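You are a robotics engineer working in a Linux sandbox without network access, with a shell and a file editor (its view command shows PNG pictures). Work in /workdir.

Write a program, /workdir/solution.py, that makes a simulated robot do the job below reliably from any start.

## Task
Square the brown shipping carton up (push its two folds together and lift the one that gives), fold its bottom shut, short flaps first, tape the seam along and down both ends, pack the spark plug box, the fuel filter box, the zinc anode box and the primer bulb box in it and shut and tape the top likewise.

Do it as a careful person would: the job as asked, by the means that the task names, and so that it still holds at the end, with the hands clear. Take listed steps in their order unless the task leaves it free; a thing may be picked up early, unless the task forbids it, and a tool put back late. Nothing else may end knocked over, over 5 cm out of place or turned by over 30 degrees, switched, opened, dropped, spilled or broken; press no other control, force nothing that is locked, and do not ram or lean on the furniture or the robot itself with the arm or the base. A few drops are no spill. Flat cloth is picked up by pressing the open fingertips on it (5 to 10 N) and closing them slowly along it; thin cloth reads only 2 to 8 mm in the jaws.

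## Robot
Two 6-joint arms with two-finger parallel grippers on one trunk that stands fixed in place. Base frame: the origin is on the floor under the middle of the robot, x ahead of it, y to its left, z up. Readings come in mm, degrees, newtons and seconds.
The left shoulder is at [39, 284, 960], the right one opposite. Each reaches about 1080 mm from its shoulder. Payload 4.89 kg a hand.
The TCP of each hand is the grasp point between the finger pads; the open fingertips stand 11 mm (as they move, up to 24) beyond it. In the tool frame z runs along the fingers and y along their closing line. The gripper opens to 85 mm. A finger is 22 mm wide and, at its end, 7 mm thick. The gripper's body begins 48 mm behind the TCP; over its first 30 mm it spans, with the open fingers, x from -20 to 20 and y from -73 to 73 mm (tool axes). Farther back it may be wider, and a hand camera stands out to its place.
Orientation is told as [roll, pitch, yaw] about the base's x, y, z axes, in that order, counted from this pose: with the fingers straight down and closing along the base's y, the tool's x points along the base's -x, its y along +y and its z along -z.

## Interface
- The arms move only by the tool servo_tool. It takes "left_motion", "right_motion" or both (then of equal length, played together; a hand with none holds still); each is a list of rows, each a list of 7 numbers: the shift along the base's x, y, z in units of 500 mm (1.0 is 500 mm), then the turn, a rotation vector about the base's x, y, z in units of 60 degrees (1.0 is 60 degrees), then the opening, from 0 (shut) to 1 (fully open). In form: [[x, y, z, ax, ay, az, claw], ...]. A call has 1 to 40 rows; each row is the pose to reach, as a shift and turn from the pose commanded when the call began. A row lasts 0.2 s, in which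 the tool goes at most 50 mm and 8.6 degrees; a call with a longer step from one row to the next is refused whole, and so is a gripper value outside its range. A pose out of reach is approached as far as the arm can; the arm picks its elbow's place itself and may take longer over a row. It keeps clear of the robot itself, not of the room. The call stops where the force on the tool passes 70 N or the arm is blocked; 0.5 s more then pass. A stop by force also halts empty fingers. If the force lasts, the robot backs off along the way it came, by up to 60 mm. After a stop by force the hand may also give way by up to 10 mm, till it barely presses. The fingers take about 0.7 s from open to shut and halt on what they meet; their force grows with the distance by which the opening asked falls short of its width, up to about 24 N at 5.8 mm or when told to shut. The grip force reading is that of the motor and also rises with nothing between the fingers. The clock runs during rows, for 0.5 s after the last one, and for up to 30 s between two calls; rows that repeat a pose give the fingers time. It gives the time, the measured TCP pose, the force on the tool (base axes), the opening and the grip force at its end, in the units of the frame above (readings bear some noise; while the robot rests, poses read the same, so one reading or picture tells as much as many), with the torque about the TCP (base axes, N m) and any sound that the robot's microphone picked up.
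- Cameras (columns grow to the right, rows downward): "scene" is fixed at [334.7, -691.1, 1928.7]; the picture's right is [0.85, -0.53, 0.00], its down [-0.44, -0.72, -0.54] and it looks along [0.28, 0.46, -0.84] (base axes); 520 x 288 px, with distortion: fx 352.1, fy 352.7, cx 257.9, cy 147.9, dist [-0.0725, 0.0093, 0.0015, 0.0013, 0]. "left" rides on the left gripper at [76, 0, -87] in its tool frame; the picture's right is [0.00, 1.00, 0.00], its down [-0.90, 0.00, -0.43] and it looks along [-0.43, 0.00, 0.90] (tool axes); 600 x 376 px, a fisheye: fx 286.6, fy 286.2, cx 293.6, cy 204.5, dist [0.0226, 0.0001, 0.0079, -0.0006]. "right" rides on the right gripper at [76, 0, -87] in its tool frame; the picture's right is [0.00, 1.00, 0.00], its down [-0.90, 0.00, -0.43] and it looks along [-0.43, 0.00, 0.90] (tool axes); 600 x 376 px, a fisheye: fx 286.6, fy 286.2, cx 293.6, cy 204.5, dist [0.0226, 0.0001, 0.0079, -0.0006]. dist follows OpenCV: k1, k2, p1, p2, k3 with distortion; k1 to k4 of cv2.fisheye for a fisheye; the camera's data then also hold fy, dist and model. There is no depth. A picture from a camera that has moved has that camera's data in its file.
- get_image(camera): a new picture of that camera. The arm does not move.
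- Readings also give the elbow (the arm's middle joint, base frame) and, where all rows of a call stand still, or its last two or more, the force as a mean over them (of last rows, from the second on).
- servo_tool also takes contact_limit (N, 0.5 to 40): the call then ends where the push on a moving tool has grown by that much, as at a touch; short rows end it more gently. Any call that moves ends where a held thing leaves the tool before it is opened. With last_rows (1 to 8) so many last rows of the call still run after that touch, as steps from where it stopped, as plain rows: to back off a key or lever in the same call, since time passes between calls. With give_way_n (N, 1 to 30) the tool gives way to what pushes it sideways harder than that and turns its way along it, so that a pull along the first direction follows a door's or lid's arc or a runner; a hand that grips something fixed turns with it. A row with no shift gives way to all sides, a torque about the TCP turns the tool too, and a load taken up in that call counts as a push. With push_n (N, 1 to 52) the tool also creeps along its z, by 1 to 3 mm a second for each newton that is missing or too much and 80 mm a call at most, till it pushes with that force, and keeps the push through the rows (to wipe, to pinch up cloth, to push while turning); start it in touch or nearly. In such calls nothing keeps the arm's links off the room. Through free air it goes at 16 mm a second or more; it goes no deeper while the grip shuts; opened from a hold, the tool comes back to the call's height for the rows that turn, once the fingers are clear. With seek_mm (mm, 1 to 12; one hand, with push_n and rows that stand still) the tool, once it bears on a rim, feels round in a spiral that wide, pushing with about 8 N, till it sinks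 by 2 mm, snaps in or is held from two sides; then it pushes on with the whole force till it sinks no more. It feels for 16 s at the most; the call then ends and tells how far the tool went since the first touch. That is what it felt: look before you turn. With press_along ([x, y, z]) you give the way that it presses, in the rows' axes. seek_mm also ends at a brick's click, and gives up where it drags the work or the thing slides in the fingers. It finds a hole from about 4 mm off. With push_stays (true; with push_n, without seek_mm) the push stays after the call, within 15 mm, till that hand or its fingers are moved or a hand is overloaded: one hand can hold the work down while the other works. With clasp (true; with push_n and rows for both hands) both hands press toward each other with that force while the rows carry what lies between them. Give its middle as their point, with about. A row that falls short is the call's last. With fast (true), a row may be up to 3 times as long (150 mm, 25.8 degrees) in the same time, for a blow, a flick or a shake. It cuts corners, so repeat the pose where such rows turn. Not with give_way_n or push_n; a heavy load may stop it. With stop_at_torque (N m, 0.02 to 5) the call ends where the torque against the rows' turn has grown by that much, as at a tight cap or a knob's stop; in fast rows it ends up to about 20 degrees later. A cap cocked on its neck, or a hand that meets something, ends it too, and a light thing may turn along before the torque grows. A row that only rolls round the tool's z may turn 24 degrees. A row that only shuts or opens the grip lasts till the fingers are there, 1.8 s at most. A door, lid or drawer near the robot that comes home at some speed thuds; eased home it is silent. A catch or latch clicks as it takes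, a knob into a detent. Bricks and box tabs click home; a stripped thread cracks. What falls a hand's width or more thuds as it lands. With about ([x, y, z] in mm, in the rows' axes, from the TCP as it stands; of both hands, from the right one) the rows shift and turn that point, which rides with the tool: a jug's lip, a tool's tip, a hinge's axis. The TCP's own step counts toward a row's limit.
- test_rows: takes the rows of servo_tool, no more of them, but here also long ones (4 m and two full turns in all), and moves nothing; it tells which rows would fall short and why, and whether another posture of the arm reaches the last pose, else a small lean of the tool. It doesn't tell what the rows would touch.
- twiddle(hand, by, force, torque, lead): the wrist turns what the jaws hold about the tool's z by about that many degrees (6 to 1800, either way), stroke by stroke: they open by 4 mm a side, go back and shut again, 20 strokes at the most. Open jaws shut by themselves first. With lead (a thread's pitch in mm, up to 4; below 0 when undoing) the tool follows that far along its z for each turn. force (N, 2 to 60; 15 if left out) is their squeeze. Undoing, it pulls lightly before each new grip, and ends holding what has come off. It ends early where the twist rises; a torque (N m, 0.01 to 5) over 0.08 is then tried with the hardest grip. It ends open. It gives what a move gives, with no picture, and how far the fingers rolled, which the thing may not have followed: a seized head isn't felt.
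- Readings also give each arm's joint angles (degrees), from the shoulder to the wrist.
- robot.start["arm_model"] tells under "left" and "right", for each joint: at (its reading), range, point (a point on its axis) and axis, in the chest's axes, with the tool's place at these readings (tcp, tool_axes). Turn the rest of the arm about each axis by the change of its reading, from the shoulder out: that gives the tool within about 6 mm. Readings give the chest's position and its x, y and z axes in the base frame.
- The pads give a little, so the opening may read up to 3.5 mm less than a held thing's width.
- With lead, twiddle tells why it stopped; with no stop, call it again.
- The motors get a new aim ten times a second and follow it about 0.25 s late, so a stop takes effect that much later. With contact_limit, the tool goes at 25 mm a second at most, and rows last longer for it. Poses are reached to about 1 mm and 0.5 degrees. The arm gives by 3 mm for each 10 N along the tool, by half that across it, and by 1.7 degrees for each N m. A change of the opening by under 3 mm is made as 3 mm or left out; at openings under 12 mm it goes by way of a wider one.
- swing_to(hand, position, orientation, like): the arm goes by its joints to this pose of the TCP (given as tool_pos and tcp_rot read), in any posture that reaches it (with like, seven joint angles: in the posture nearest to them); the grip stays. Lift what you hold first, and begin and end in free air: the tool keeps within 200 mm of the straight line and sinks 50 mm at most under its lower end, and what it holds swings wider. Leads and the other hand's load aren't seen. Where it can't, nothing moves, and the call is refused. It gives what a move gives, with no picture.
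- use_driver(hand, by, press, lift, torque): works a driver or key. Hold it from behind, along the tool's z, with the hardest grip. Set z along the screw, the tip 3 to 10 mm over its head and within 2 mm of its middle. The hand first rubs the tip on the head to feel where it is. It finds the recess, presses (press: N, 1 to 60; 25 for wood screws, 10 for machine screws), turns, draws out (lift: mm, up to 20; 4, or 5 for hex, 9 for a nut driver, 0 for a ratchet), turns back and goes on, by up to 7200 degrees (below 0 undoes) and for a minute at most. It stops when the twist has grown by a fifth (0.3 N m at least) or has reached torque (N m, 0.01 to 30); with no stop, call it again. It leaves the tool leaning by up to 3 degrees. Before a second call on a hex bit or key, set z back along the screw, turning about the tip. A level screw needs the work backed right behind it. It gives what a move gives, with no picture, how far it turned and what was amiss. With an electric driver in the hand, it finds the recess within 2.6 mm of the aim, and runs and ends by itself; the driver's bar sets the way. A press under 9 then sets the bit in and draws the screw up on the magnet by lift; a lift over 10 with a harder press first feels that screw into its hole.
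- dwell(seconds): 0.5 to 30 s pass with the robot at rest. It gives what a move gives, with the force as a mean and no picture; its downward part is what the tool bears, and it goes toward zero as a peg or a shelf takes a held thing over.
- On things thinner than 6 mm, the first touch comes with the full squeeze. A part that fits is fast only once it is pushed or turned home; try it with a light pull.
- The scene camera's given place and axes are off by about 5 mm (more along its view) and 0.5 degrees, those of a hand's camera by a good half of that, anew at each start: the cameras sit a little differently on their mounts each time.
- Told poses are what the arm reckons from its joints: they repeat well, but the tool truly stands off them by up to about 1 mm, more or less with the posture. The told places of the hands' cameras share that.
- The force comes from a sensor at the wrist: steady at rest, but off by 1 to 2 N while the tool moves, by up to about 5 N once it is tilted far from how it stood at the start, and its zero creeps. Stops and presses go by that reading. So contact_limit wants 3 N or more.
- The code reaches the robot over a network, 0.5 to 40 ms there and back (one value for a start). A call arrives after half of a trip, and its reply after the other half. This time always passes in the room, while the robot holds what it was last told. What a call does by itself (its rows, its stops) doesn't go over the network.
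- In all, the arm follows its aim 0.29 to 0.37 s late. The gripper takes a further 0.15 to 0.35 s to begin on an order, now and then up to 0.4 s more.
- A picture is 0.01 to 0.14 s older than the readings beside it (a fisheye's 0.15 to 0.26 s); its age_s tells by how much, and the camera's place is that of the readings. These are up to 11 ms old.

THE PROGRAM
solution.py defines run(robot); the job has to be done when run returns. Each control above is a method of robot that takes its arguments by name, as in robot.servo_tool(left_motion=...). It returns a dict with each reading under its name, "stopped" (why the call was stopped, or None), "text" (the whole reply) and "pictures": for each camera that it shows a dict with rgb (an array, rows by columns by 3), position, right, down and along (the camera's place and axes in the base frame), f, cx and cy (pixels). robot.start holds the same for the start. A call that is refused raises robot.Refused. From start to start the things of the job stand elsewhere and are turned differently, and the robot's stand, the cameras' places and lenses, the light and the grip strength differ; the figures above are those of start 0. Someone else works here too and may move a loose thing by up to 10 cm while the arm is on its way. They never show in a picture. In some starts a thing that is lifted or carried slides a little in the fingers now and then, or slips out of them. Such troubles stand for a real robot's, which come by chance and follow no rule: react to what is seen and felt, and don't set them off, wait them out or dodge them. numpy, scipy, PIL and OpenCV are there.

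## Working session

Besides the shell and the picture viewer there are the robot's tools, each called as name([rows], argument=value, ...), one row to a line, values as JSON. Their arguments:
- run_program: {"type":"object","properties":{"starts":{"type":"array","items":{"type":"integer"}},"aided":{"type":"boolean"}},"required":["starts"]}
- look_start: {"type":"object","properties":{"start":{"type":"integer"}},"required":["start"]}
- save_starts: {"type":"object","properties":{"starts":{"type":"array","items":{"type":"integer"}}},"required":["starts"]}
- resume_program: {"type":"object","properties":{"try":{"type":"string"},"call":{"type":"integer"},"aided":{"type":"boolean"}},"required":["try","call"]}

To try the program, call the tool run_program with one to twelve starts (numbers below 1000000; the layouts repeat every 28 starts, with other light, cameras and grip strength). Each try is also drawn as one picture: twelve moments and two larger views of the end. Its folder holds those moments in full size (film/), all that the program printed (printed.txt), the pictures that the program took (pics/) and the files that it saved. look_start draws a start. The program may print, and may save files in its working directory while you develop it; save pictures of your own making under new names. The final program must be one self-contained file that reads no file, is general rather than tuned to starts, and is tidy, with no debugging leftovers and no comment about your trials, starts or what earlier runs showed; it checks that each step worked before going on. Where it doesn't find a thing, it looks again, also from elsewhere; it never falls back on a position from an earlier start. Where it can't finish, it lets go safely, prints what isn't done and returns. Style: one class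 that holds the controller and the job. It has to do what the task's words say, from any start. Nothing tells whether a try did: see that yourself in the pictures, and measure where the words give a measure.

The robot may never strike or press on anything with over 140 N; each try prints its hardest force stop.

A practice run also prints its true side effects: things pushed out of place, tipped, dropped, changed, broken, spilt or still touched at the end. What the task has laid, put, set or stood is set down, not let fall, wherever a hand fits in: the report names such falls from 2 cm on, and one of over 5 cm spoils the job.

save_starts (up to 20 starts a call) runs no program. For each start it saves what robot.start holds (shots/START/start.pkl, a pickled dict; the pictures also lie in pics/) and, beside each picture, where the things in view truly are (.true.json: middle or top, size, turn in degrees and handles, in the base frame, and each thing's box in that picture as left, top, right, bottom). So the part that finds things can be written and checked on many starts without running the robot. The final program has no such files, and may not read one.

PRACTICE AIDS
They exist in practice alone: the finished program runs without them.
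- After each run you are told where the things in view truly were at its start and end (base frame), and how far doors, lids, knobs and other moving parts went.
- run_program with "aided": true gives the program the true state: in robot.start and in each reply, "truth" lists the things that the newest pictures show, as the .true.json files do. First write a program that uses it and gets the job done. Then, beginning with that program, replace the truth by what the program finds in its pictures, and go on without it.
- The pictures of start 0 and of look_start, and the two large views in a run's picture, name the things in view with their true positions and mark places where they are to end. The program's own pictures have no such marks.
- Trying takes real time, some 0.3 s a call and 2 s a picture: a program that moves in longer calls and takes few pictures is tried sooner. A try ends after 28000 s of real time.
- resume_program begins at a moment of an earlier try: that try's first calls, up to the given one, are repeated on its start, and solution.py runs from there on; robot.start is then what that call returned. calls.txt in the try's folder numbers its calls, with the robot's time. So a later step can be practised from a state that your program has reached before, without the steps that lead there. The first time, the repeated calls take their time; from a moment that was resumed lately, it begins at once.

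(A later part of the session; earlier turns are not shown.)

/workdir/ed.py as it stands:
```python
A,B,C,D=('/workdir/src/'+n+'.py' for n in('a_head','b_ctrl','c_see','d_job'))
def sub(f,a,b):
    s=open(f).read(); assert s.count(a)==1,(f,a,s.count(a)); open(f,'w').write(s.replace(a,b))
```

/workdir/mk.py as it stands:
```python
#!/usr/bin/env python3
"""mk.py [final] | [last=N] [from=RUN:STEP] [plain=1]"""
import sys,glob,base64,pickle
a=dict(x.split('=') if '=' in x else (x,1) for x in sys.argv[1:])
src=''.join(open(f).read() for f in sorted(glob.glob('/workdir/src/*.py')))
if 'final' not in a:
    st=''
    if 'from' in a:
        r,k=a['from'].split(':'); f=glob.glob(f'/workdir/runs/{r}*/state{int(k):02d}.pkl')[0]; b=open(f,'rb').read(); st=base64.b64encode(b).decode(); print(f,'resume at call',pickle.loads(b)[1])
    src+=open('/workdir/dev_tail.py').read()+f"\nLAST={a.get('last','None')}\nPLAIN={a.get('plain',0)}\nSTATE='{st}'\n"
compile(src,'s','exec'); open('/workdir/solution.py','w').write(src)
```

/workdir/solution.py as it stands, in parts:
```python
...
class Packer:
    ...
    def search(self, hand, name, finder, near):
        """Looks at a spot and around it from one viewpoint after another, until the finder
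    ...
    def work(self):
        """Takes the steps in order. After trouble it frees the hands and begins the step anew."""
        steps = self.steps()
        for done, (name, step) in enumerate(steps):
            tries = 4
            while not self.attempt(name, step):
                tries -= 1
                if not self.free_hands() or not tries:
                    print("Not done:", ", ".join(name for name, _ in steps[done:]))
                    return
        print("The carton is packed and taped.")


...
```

View /workdir/o.png

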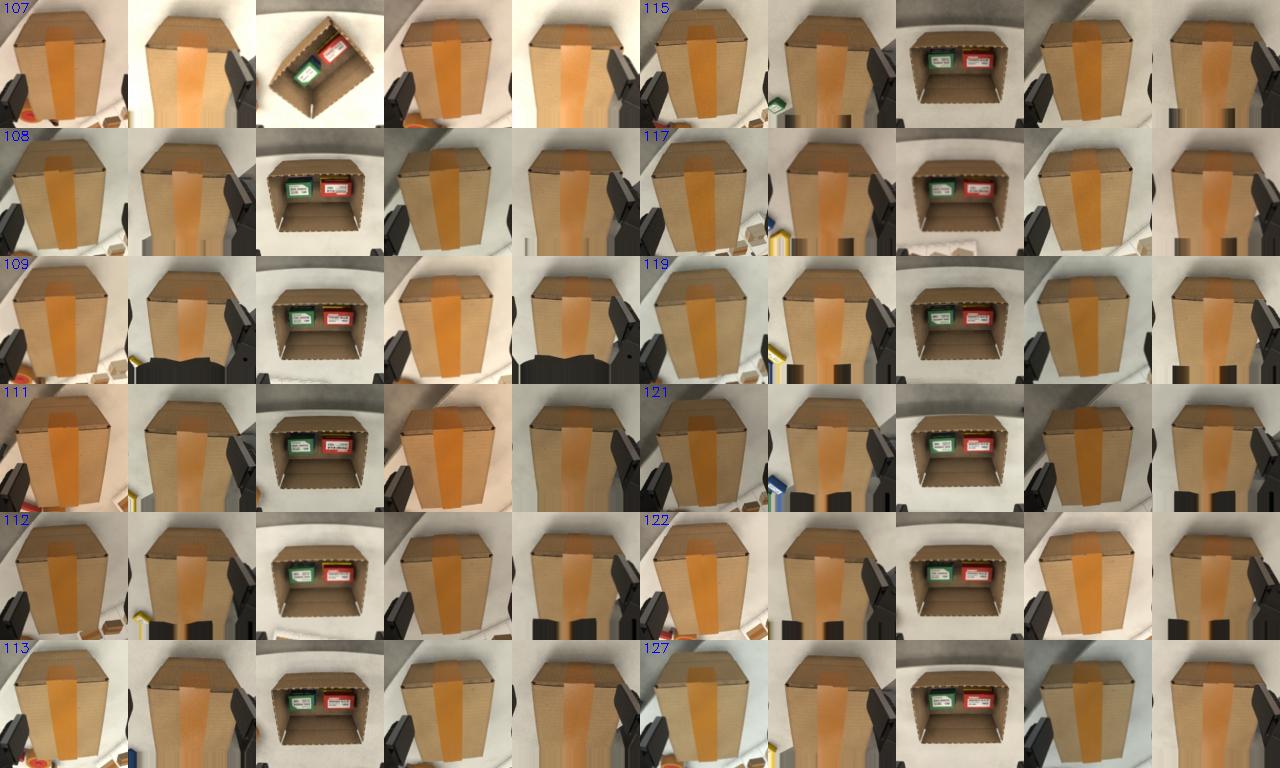

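```bash
cd /workdir && sed -n 459,726p src/d_job.py
```

```text
    @staticmethod
    def gun_grasp(place, opening, spot=GUN_GRIP, lean=GUN_LEAN, side=1):
        """A pose at the handle. At the usual spot and lean, the palm keeps the gun from tipping."""
        ahead, point = level(heading(place[1][:, 0])), place[0] + place[1] @ spot
        return (at_height(point, max(point[2], TABLE + GUN_HEIGHT)),
                tool(leaning(-ahead, lean), side * ahead), opening)

    def gun_swing(self):
        """Poses that swing the gun from the way it lies round toward the carton. It turns about
        its middle, low over the front of the table and short of what stands at the back."""
        pivot = vec(min(self.edge + 180, 850), -520, 950)
        azimuths = np.linspace(max(heading(self.gun[1][:, 0]), 0), ASKEW + 100, 8)
        return [(pivot - 60 * level(a), tool(-UP, level(a)), 0) for a in azimuths]

    def take_gun(self, pose, width=HANDLE_SIZE[1]):
        if self.move(right=pose, limit=6):
            raise RuntimeError("the fingers don't get down beside the gun")
        self.grip("right", 0)
        if abs(self.width("right") - width) > 4:
            raise RuntimeError("the gun is not between the fingers")

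    def takeable(self, place):
        """The gun's place; where the wrist can't roll that far, the place into which the
        closing fingers will turn it."""
        excess = wrap(self.wrist_roll("right", self.gun_grasp(place, 0)) - 168)
        swivel = turn(UP, excess if 0 < excess < 24 else 0)
        return outside(place, (GUN_GRIP - swivel @ GUN_GRIP, swivel))

    def pick_gun(self):
        """Takes the gun after a close look, and swings it round toward the carton."""
        for _ in range(4):
            over = shifted(self.gun_grasp(self.takeable(self.gun), 0.6), 130 * UP)
            if self.missed("right", over) < 15:
                break
            self.travel(right=over)
            self.gun = (self.find_gun(self.look("right"))
                        or self.search("right", "tape gun", self.find_gun, self.gun[0]))
        self.gun = self.takeable(self.gun)
        pose = self.gun_grasp(self.gun, 0.6)
        self.move(right=shifted(pose, 50 * UP))
        self.take_gun(pose)
        self.held["right"], self.gun_home = within(pose, self.gun), self.gun
        self.nudge("right", 50 * UP, step=15)
        self.move(right=self.gun_swing())

    def check_gun(self):
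        """Follows how the gun has turned between the pads, if the left camera sees its roller."""
        view, pose = self.look("left"), self.pose("right")
        held_at = outside(outside(pose, self.held["right"]), (GUN_GRIP, np.eye(3)))
        roller = wound_tape(tint(view, "orange"), ROLLER - GUN_GRIP, 12)
        held_at, found = align(view, roller, held_at, 25, free=(4,))
        if found < 0.3:
            return False
        self.held["right"] = within(pose, outside(held_at, (-GUN_GRIP, np.eye(3))))
        return True

    def gun_sag(self):
        """The angle by which the gun's head has sunk between the pads."""
        return heading(self.held["right"][1][::2, 0]) - GUN_LEAN

    def put_gun_back(self):
        roller = outside(outside(self.aim["right"], self.held["right"]), (ROLLER, np.eye(3)))[0]
        swing = [self.raised("right", pose, pose[0][2] + 2 * self.gun_sag())
                 for pose in self.gun_swing()[::-1]]
        self.move(right=[shifted(self.aim["right"], UP * max(950 - roller[2], 0)),
                         self.raised("right", swing[0], 1090), swing[0]])
        self.move(right=swing[1:])
        self.move(right=shifted(self.holding("right", self.gun), 55 * UP), step=30)
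        self.set_down("right", 75, 0.6)
        self.nudge("right", 130 * UP)
        self.gun_home = None

    def slide_gun(self, goal, spot, width):
        """Takes the gun at a spot where it is that wide, and slides it to a place."""
        def strain(poses):
            return max(self.out_of_reach("right", shifted(pose, 70 * UP))
                       + max(abs(self.wrist_roll("right", pose)) - 160, 0) for pose in poses)

        places = [between(self.gun, goal, share) for share in np.linspace(0, 1, 19)]
        way = min(([self.gun_grasp(place, 0, spot, side * lean, side) for place in places]
                   for lean in (0, 30) for side in (-1, 1)), key=strain)
        opened = (*way[0][:2], min((width + 42) / 85, 1))
        self.travel(right=self.raised("right", opened, opened[0][2] + 70))
        self.take_gun(opened, width)
        self.move(right=way, step=15)
        self.grip("right", opened[2])
        self.nudge("right", 70 * UP)

    def roll_gun_over(self):
        """Lifts the end of the handle until the gun, pivoting between the pads, is in line with
        the hand, and rolls it over on its head."""
        def at_end(opening, lean, side, lift=0):
            pose = self.gun_grasp(self.gun, opening, HANDLE - (50, 0, 0), lean, side)
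            return shifted(pose, lift * UP)

        self.travel(right=at_end(0.75, 40, 1, 70))
        self.take_gun(at_end(0.75, 40, 1))
        self.move(right=[at_end(0, 65, 1, 118), at_end(0, 65, -1, 118), at_end(0, 40, -1, 10)],
                  step=12)
        self.grip("right", 0.75)
        self.nudge("right", 70 * UP)

    def tip_gun(self):
        """Leans a gun that stands on its edge toward its plate, until it sinks onto it."""
        point, axes, _ = pose = self.gun_grasp(self.gun, 0.75, HANDLE, 0, -1)
        self.travel(right=shifted(pose, 70 * UP))
        self.take_gun(pose, HANDLE_SIZE[2])
        plate = -self.gun[1][:, 2]
        foot = at_height(point + 22 * plate, TABLE)
        self.move(right=[(foot + lean @ (point - foot), lean @ axes, 0)
                         for lean in turn(np.cross(UP, plate), np.arange(5, 56, 5))])
        self.grip("right", 0.75)
        self.nudge("right", -70 * self.aim["right"][1][:, 2])

    def recover_gun(self):
        """Brings a gun that has slipped out of the hand back to its place, however it lies."""
        for _ in range(10):
            for _ in range(2):
                self.gun = self.search("right", "tape gun",
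                                       lambda view: self.find_gun(view, GUN_RESTS), self.gun[0])
            middle, axes = self.gun
            on_plate, on_edge = axes[2, 2] > 0.5, abs(axes[2, 2]) < 0.5
            goal = self.gun_home if on_plate else (
                vec(self.edge + 200, -540, middle[2]),
                turn(UP, (-10 if on_edge else -30) - heading(axes[:, 0])) @ axes)
            there = np.linalg.norm(middle - goal[0]) < 20 and angle_between(axes, goal[1]) < 6
            if there and on_plate:
                self.gun_home = None
                return
            too_far = self.distance("right", middle + axes @ HANDLE) - REACH - 10
            nearer = shifted(self.gun, vec(-too_far - 50, 0, 0))
            if there and on_edge:
                self.tip_gun()
            elif there:
                self.roll_gun_over()
            elif too_far < 0:
                self.slide_gun(goal, HANDLE, HANDLE_SIZE[2 if on_edge else 1])
            elif on_edge:
                self.slide_gun(nearer, ROLLER, 2 * ROLL[2])
            else:
                self.drag(self.gun, nearer, {"right": ROLL * (1, 1, axes[2, 2])}, 20)
        raise RuntimeError("the tape gun doesn't get back to its place")

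    # Taping

    def gun_at(self, u, z, slant):
        """The pose with the gun's roller over the seam, z above the lid, the gun slanting back."""
        along = vec(1, 0, 0)
        axes = tool(vec(0, 1, 0), leaning(-along, slant))
        middle = vec(u, 0, z + LID) - axes @ ROLLER
        return self.holding("right", outside(self.carton, (middle, axes)))

    def hold_aside(self):
        """Moves the left hand off the seam and holds the carton down beside it."""
        pose = self.at_carton(tool(leaning(level(-35), 46), vec(0, -1, 0)), 0, 50, -58, 15)
        lifted = shifted(self.aim["left"], 25 * UP)
        self.move(left=[lifted, shifted(lifted, self.carton[1] @ (30, -50, 30)),
                        shifted(pose, 40 * UP), pose], rest=1)
        free = self.force("left")
        self.nudge("left", -9 * UP, step=4, rest=1)
        self.press(14, {"left": free})

    def roll(self, *spots):
        """Runs the roller through spots (u, z, facing, slant), where facing is the angle of the
        card's normal from upright. The hand aims as far into the card as it will give."""
        poses = []
        for u, z, facing, slant in spots:
            normal = vec(sin(facing), cos(facing))
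            lever = (turn(UP, slant) @ (196, 32, 0))[:2]
            give = (0.3 * np.eye(2) + 4.7e-5 * np.outer(lever, lever)) @ normal
            poses.append(self.gun_at(*vec(u, z) + self.path_error - ROLLING_FORCE * give, slant))
        self.move(right=poses, rest=2)
        return normal, give @ normal

    def roll_on(self, *spots):
        """Rolls, and then corrects the path until the roller bears on the card as it should.
        A force against its way means that it has caught on an edge."""
        for _ in range(14):
            normal, give = self.roll(*spots)
            zero = [np.interp(spots[-1][3], SLANTS, part) for part in np.transpose(self.unloaded)]
            force = ((self.force("right") - zero) @ self.carton[1])[::2]
            excess, caught = force @ normal - ROLLING_FORCE, force @ (-normal[1], normal[0]) > 5
            self.path_error += normal * (6 if caught else 0.8 * give * np.clip(excess, -4, 8))
            if -1 < excess < 2 and not caught:
                return
            spots = spots[-1:]
        raise RuntimeError("the roller doesn't bear on the carton")

    def round_corner(self, side, facings, slant, beyond):
        """Goes round a corner and on to a spot beyond it with some room, so that the roller
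        can't catch on the edge."""
        self.path_error += 10 * vec(sin(facings[-1]), cos(facings[-1]))
        spots = [(side * 108.5 + 17 * sin(a), 17 * cos(a) - 5, a, slant) for a in facings]
        self.roll_on(*spots, (*beyond, facings[-1], slant))

    def bring_gun(self):
        """Brings the gun to the seam's right end and weighs it on the way. If it has turned
        between the pads by then, it is put back and taken anew."""
        first = SLANTS[-1]
        for allowed in (7, 11, 25):
            self.pick_gun()
            aloft, self.unloaded = self.aim["right"][0] + 50 * UP, []
            for slant in SLANTS:
                self.move(right=(aloft, *self.gun_at(0, 0, slant)[1:]), rest=3)
                self.unloaded.append(self.force("right"))
            self.move(right=shifted(self.gun_at(-160, 0, first), self.carton[1] @ (0, 100, 0)))
            for slant in (first, 0):
                self.move(right=self.gun_at(-145, 15, slant), rest=2)
                if not self.check_gun():
                    raise RuntimeError("the gun is not as it should be in the hand")
                if abs(self.gun_sag()) < allowed:
                    return
            self.let_go("right")
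        raise RuntimeError("the gun doesn't stay straight in the hand")

    def tape(self):
        """Rolls the tape up the right end, along the seam and down the left end, and cuts it.
        The roller stays on the upper half of the walls, off the tape of the other seam."""
        last, first = SLANTS[0], SLANTS[-1]
        self.path_error = np.zeros(2)
        self.move(right=self.gun_at(-145, -45, first))
        self.roll_on(*[(u, -45, -90, first) for u in (-145, -140, -135, -130, -125.5)])
        self.roll_on(*[(-125.5, z, -90, first) for z in range(-40, -11, 4)])
        self.round_corner(-1, range(-90, 1, 15), first, (-98, 12))
        self.heard = []
        for spots in (range(-95, -64, 5), range(-60, -29, 5), range(-25, 11, 5)):
            self.check_gun()
            self.roll_on(*[(u, 12, 0, first * (10 - u) / 105) for u in spots])
        if "rip" not in self.heard:
            raise RuntimeError("no tape comes off the roll")
        self.hold_aside()
        for spots in (range(15, 41, 5), range(45, 71, 5), range(75, 101, 5)):
            self.roll_on(*[(u, 12, 0, last * (u - 10) / 90) for u in spots])
        self.round_corner(1, range(0, 91, 15), last, (125.5, -22))
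        self.roll_on(*[(125.5, z, 90, last) for z in range(-26, -51, -4)])
        self.heard = []
        for slant in range(-55, -29, 5):
            self.roll((125.5, -50, 90, slant))
            if "snap" in self.heard:
                break
        self.move(right=self.gun_at(145, -52, slant), step=5)
        self.move(right=[self.gun_at(150, 40, -40), self.gun_at(0, 80, 0)], step=20)

    def is_sealed(self):
        """Looks at the tape from both ends of the carton."""
        poses = {}
        for hand, side in HANDS.items():
            outward = side * self.carton[1][:, 0]
            axes = tool(leaning(level(180), 10), outward)
            poses[hand] = self.carton[0] + 220 * outward + 260 * UP - axes @ CAMERA, axes, 1
        self.travel(**poses)
        return all(self.is_taped(self.look(hand), side) for hand, side in HANDS.items())

    def seal(self):
        if self.gun_home:
            self.recover_gun()
        if self.shape not in FOLDED and self.is_sealed():
            return
        self.fold_shut()
        self.bring_gun()
        self.tape()
        self.put_gun_back()
        if not self.is_sealed():
            raise RuntimeError("the tape doesn't run all the way")

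    # The job

    def let_go(self, hand):
```

```bash
cd /workdir && ls runs/082_start7119/pics | grep png | tr '\n' ' '; ls runs/082_start7119/film
```

```text
000_left.png 000_right.png 000_scene.png 002_left.png 003_right.png 005_left.png 008_left.png 022_left.png 025_left.png 039_left.png 042_left.png 055_left.png 058_left.png 072_left.png 085_left.png 087_left.png 100_left.png 104_right.png 119_right.png 138_right.png 148_right.png 158_right.png 190_right.png 192_right.png 208_right.png 210_right.png 219_right.png 221_right.png 224_left.png 226_right.png 241_right.png 243_right.png 263_right.png 265_right.png 274_right.png 276_right.png 284_right.png 286_right.png 295_right.png 297_right.png 299_left.png 302_right.png 310_right.png 326_right.png 328_right.png 342_left.png 352_left.png 354_left.png 356_left.png 390_right.png 392_right.png 400_right.png 402_right.png 404_left.png 405_right.png 407_right.png 416_right.png 425_right.png 433_right.png 436_left.png 449_right.png 452_left.png 454_left.png 467_right.png 470_left.png 482_right.png 486_left.png 498_right.png 501_left.png 514_right.png 522_right.png 551_right.png 553_right.png 567_left.png 577_left.png 579_left.png 581_left.png 614_left.png 615_right.png 00_0s.png
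01_37s.png
02_87s.png
03_127s.png
04_199s.png
05_284s.png
06_437s.png
07_607s.png
08_750s.png
09_884s.png
10_1104s.png
11_1277s.png
```

```bash
cd /workdir && python3 - <<'E'
from ed import *
sub(D,"            tries = 4\n","            tries = 6\n")
E
./mk.py final && diff solution.py final_082.py; python3 - <<'E'
import ast,re,collections
s=open('/workdir/solution.py').read(); t=ast.parse(s)
names=[n.name for n in ast.walk(t) if isinstance(n,(ast.FunctionDef,ast.ClassDef))]
for n in t.body:
    if isinstance(n,ast.Assign):
        names+=[x.id for g in n.targets for x in ast.walk(g) if isinstance(x,ast.Name)]
    if isinstance(n,(ast.Import,ast.ImportFrom)): names+=[(a.asname or a.name) for a in n.names]
print('unused:',[n for n in names if len(re.findall(r'\b'+n+r'\b',s))<2])
print([l for l in s.splitlines() if re.search(r'\bopen\(|truth|pickle|imwrite|print\(|sleep',l)])
print(len(s.splitlines()))
E
```

```text
1434c1434
<             tries = 6
---
>             tries = 4
unused: ['__init__']
['def footprint(place, size, offset=(0, 0)):', '        zones = [footprint((spot, turn(UP, azimuth)), vec(407, 337 if azimuth == SQUARE else 200))', '            zones += [footprint(between(self.flat, self.flat_spot, share), FLAT + vec(40, 32, 0))', '            zones += [footprint(self.flat_spot, vec(370, 190), vec(185, 35)),', '                      footprint(self.flat_spot, vec(280, 280), vec(140, 0))]', '        return [footprint(place, vec(*size)) for other, (place, size) in self.boxes.items()', '                room = footprint(place, vec(*size[:2]) + 2 * vec(*gaps))', '                patch = footprint(place, vec(*size) + 20)', '                         if self.in_the_way(footprint(place, vec(*size))) or not self.grasp(name)]', '            fingers = footprint(pose, vec(28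, size[1] + 44))', '        obstacles = self.other_boxes(name) + [footprint(self.carton or self.flat, vec(400, 300))]', '            swept = hull(footprint(place, size + 10), footprint(goal, size + (20, 70, 0)))', '            print(f"Trouble while trying to {name}: {trouble}")', '                    print("Not done:", ", ".join(name for name, _ in steps[done:]))', '        print("The carton is packed and taped.")']
1444
```

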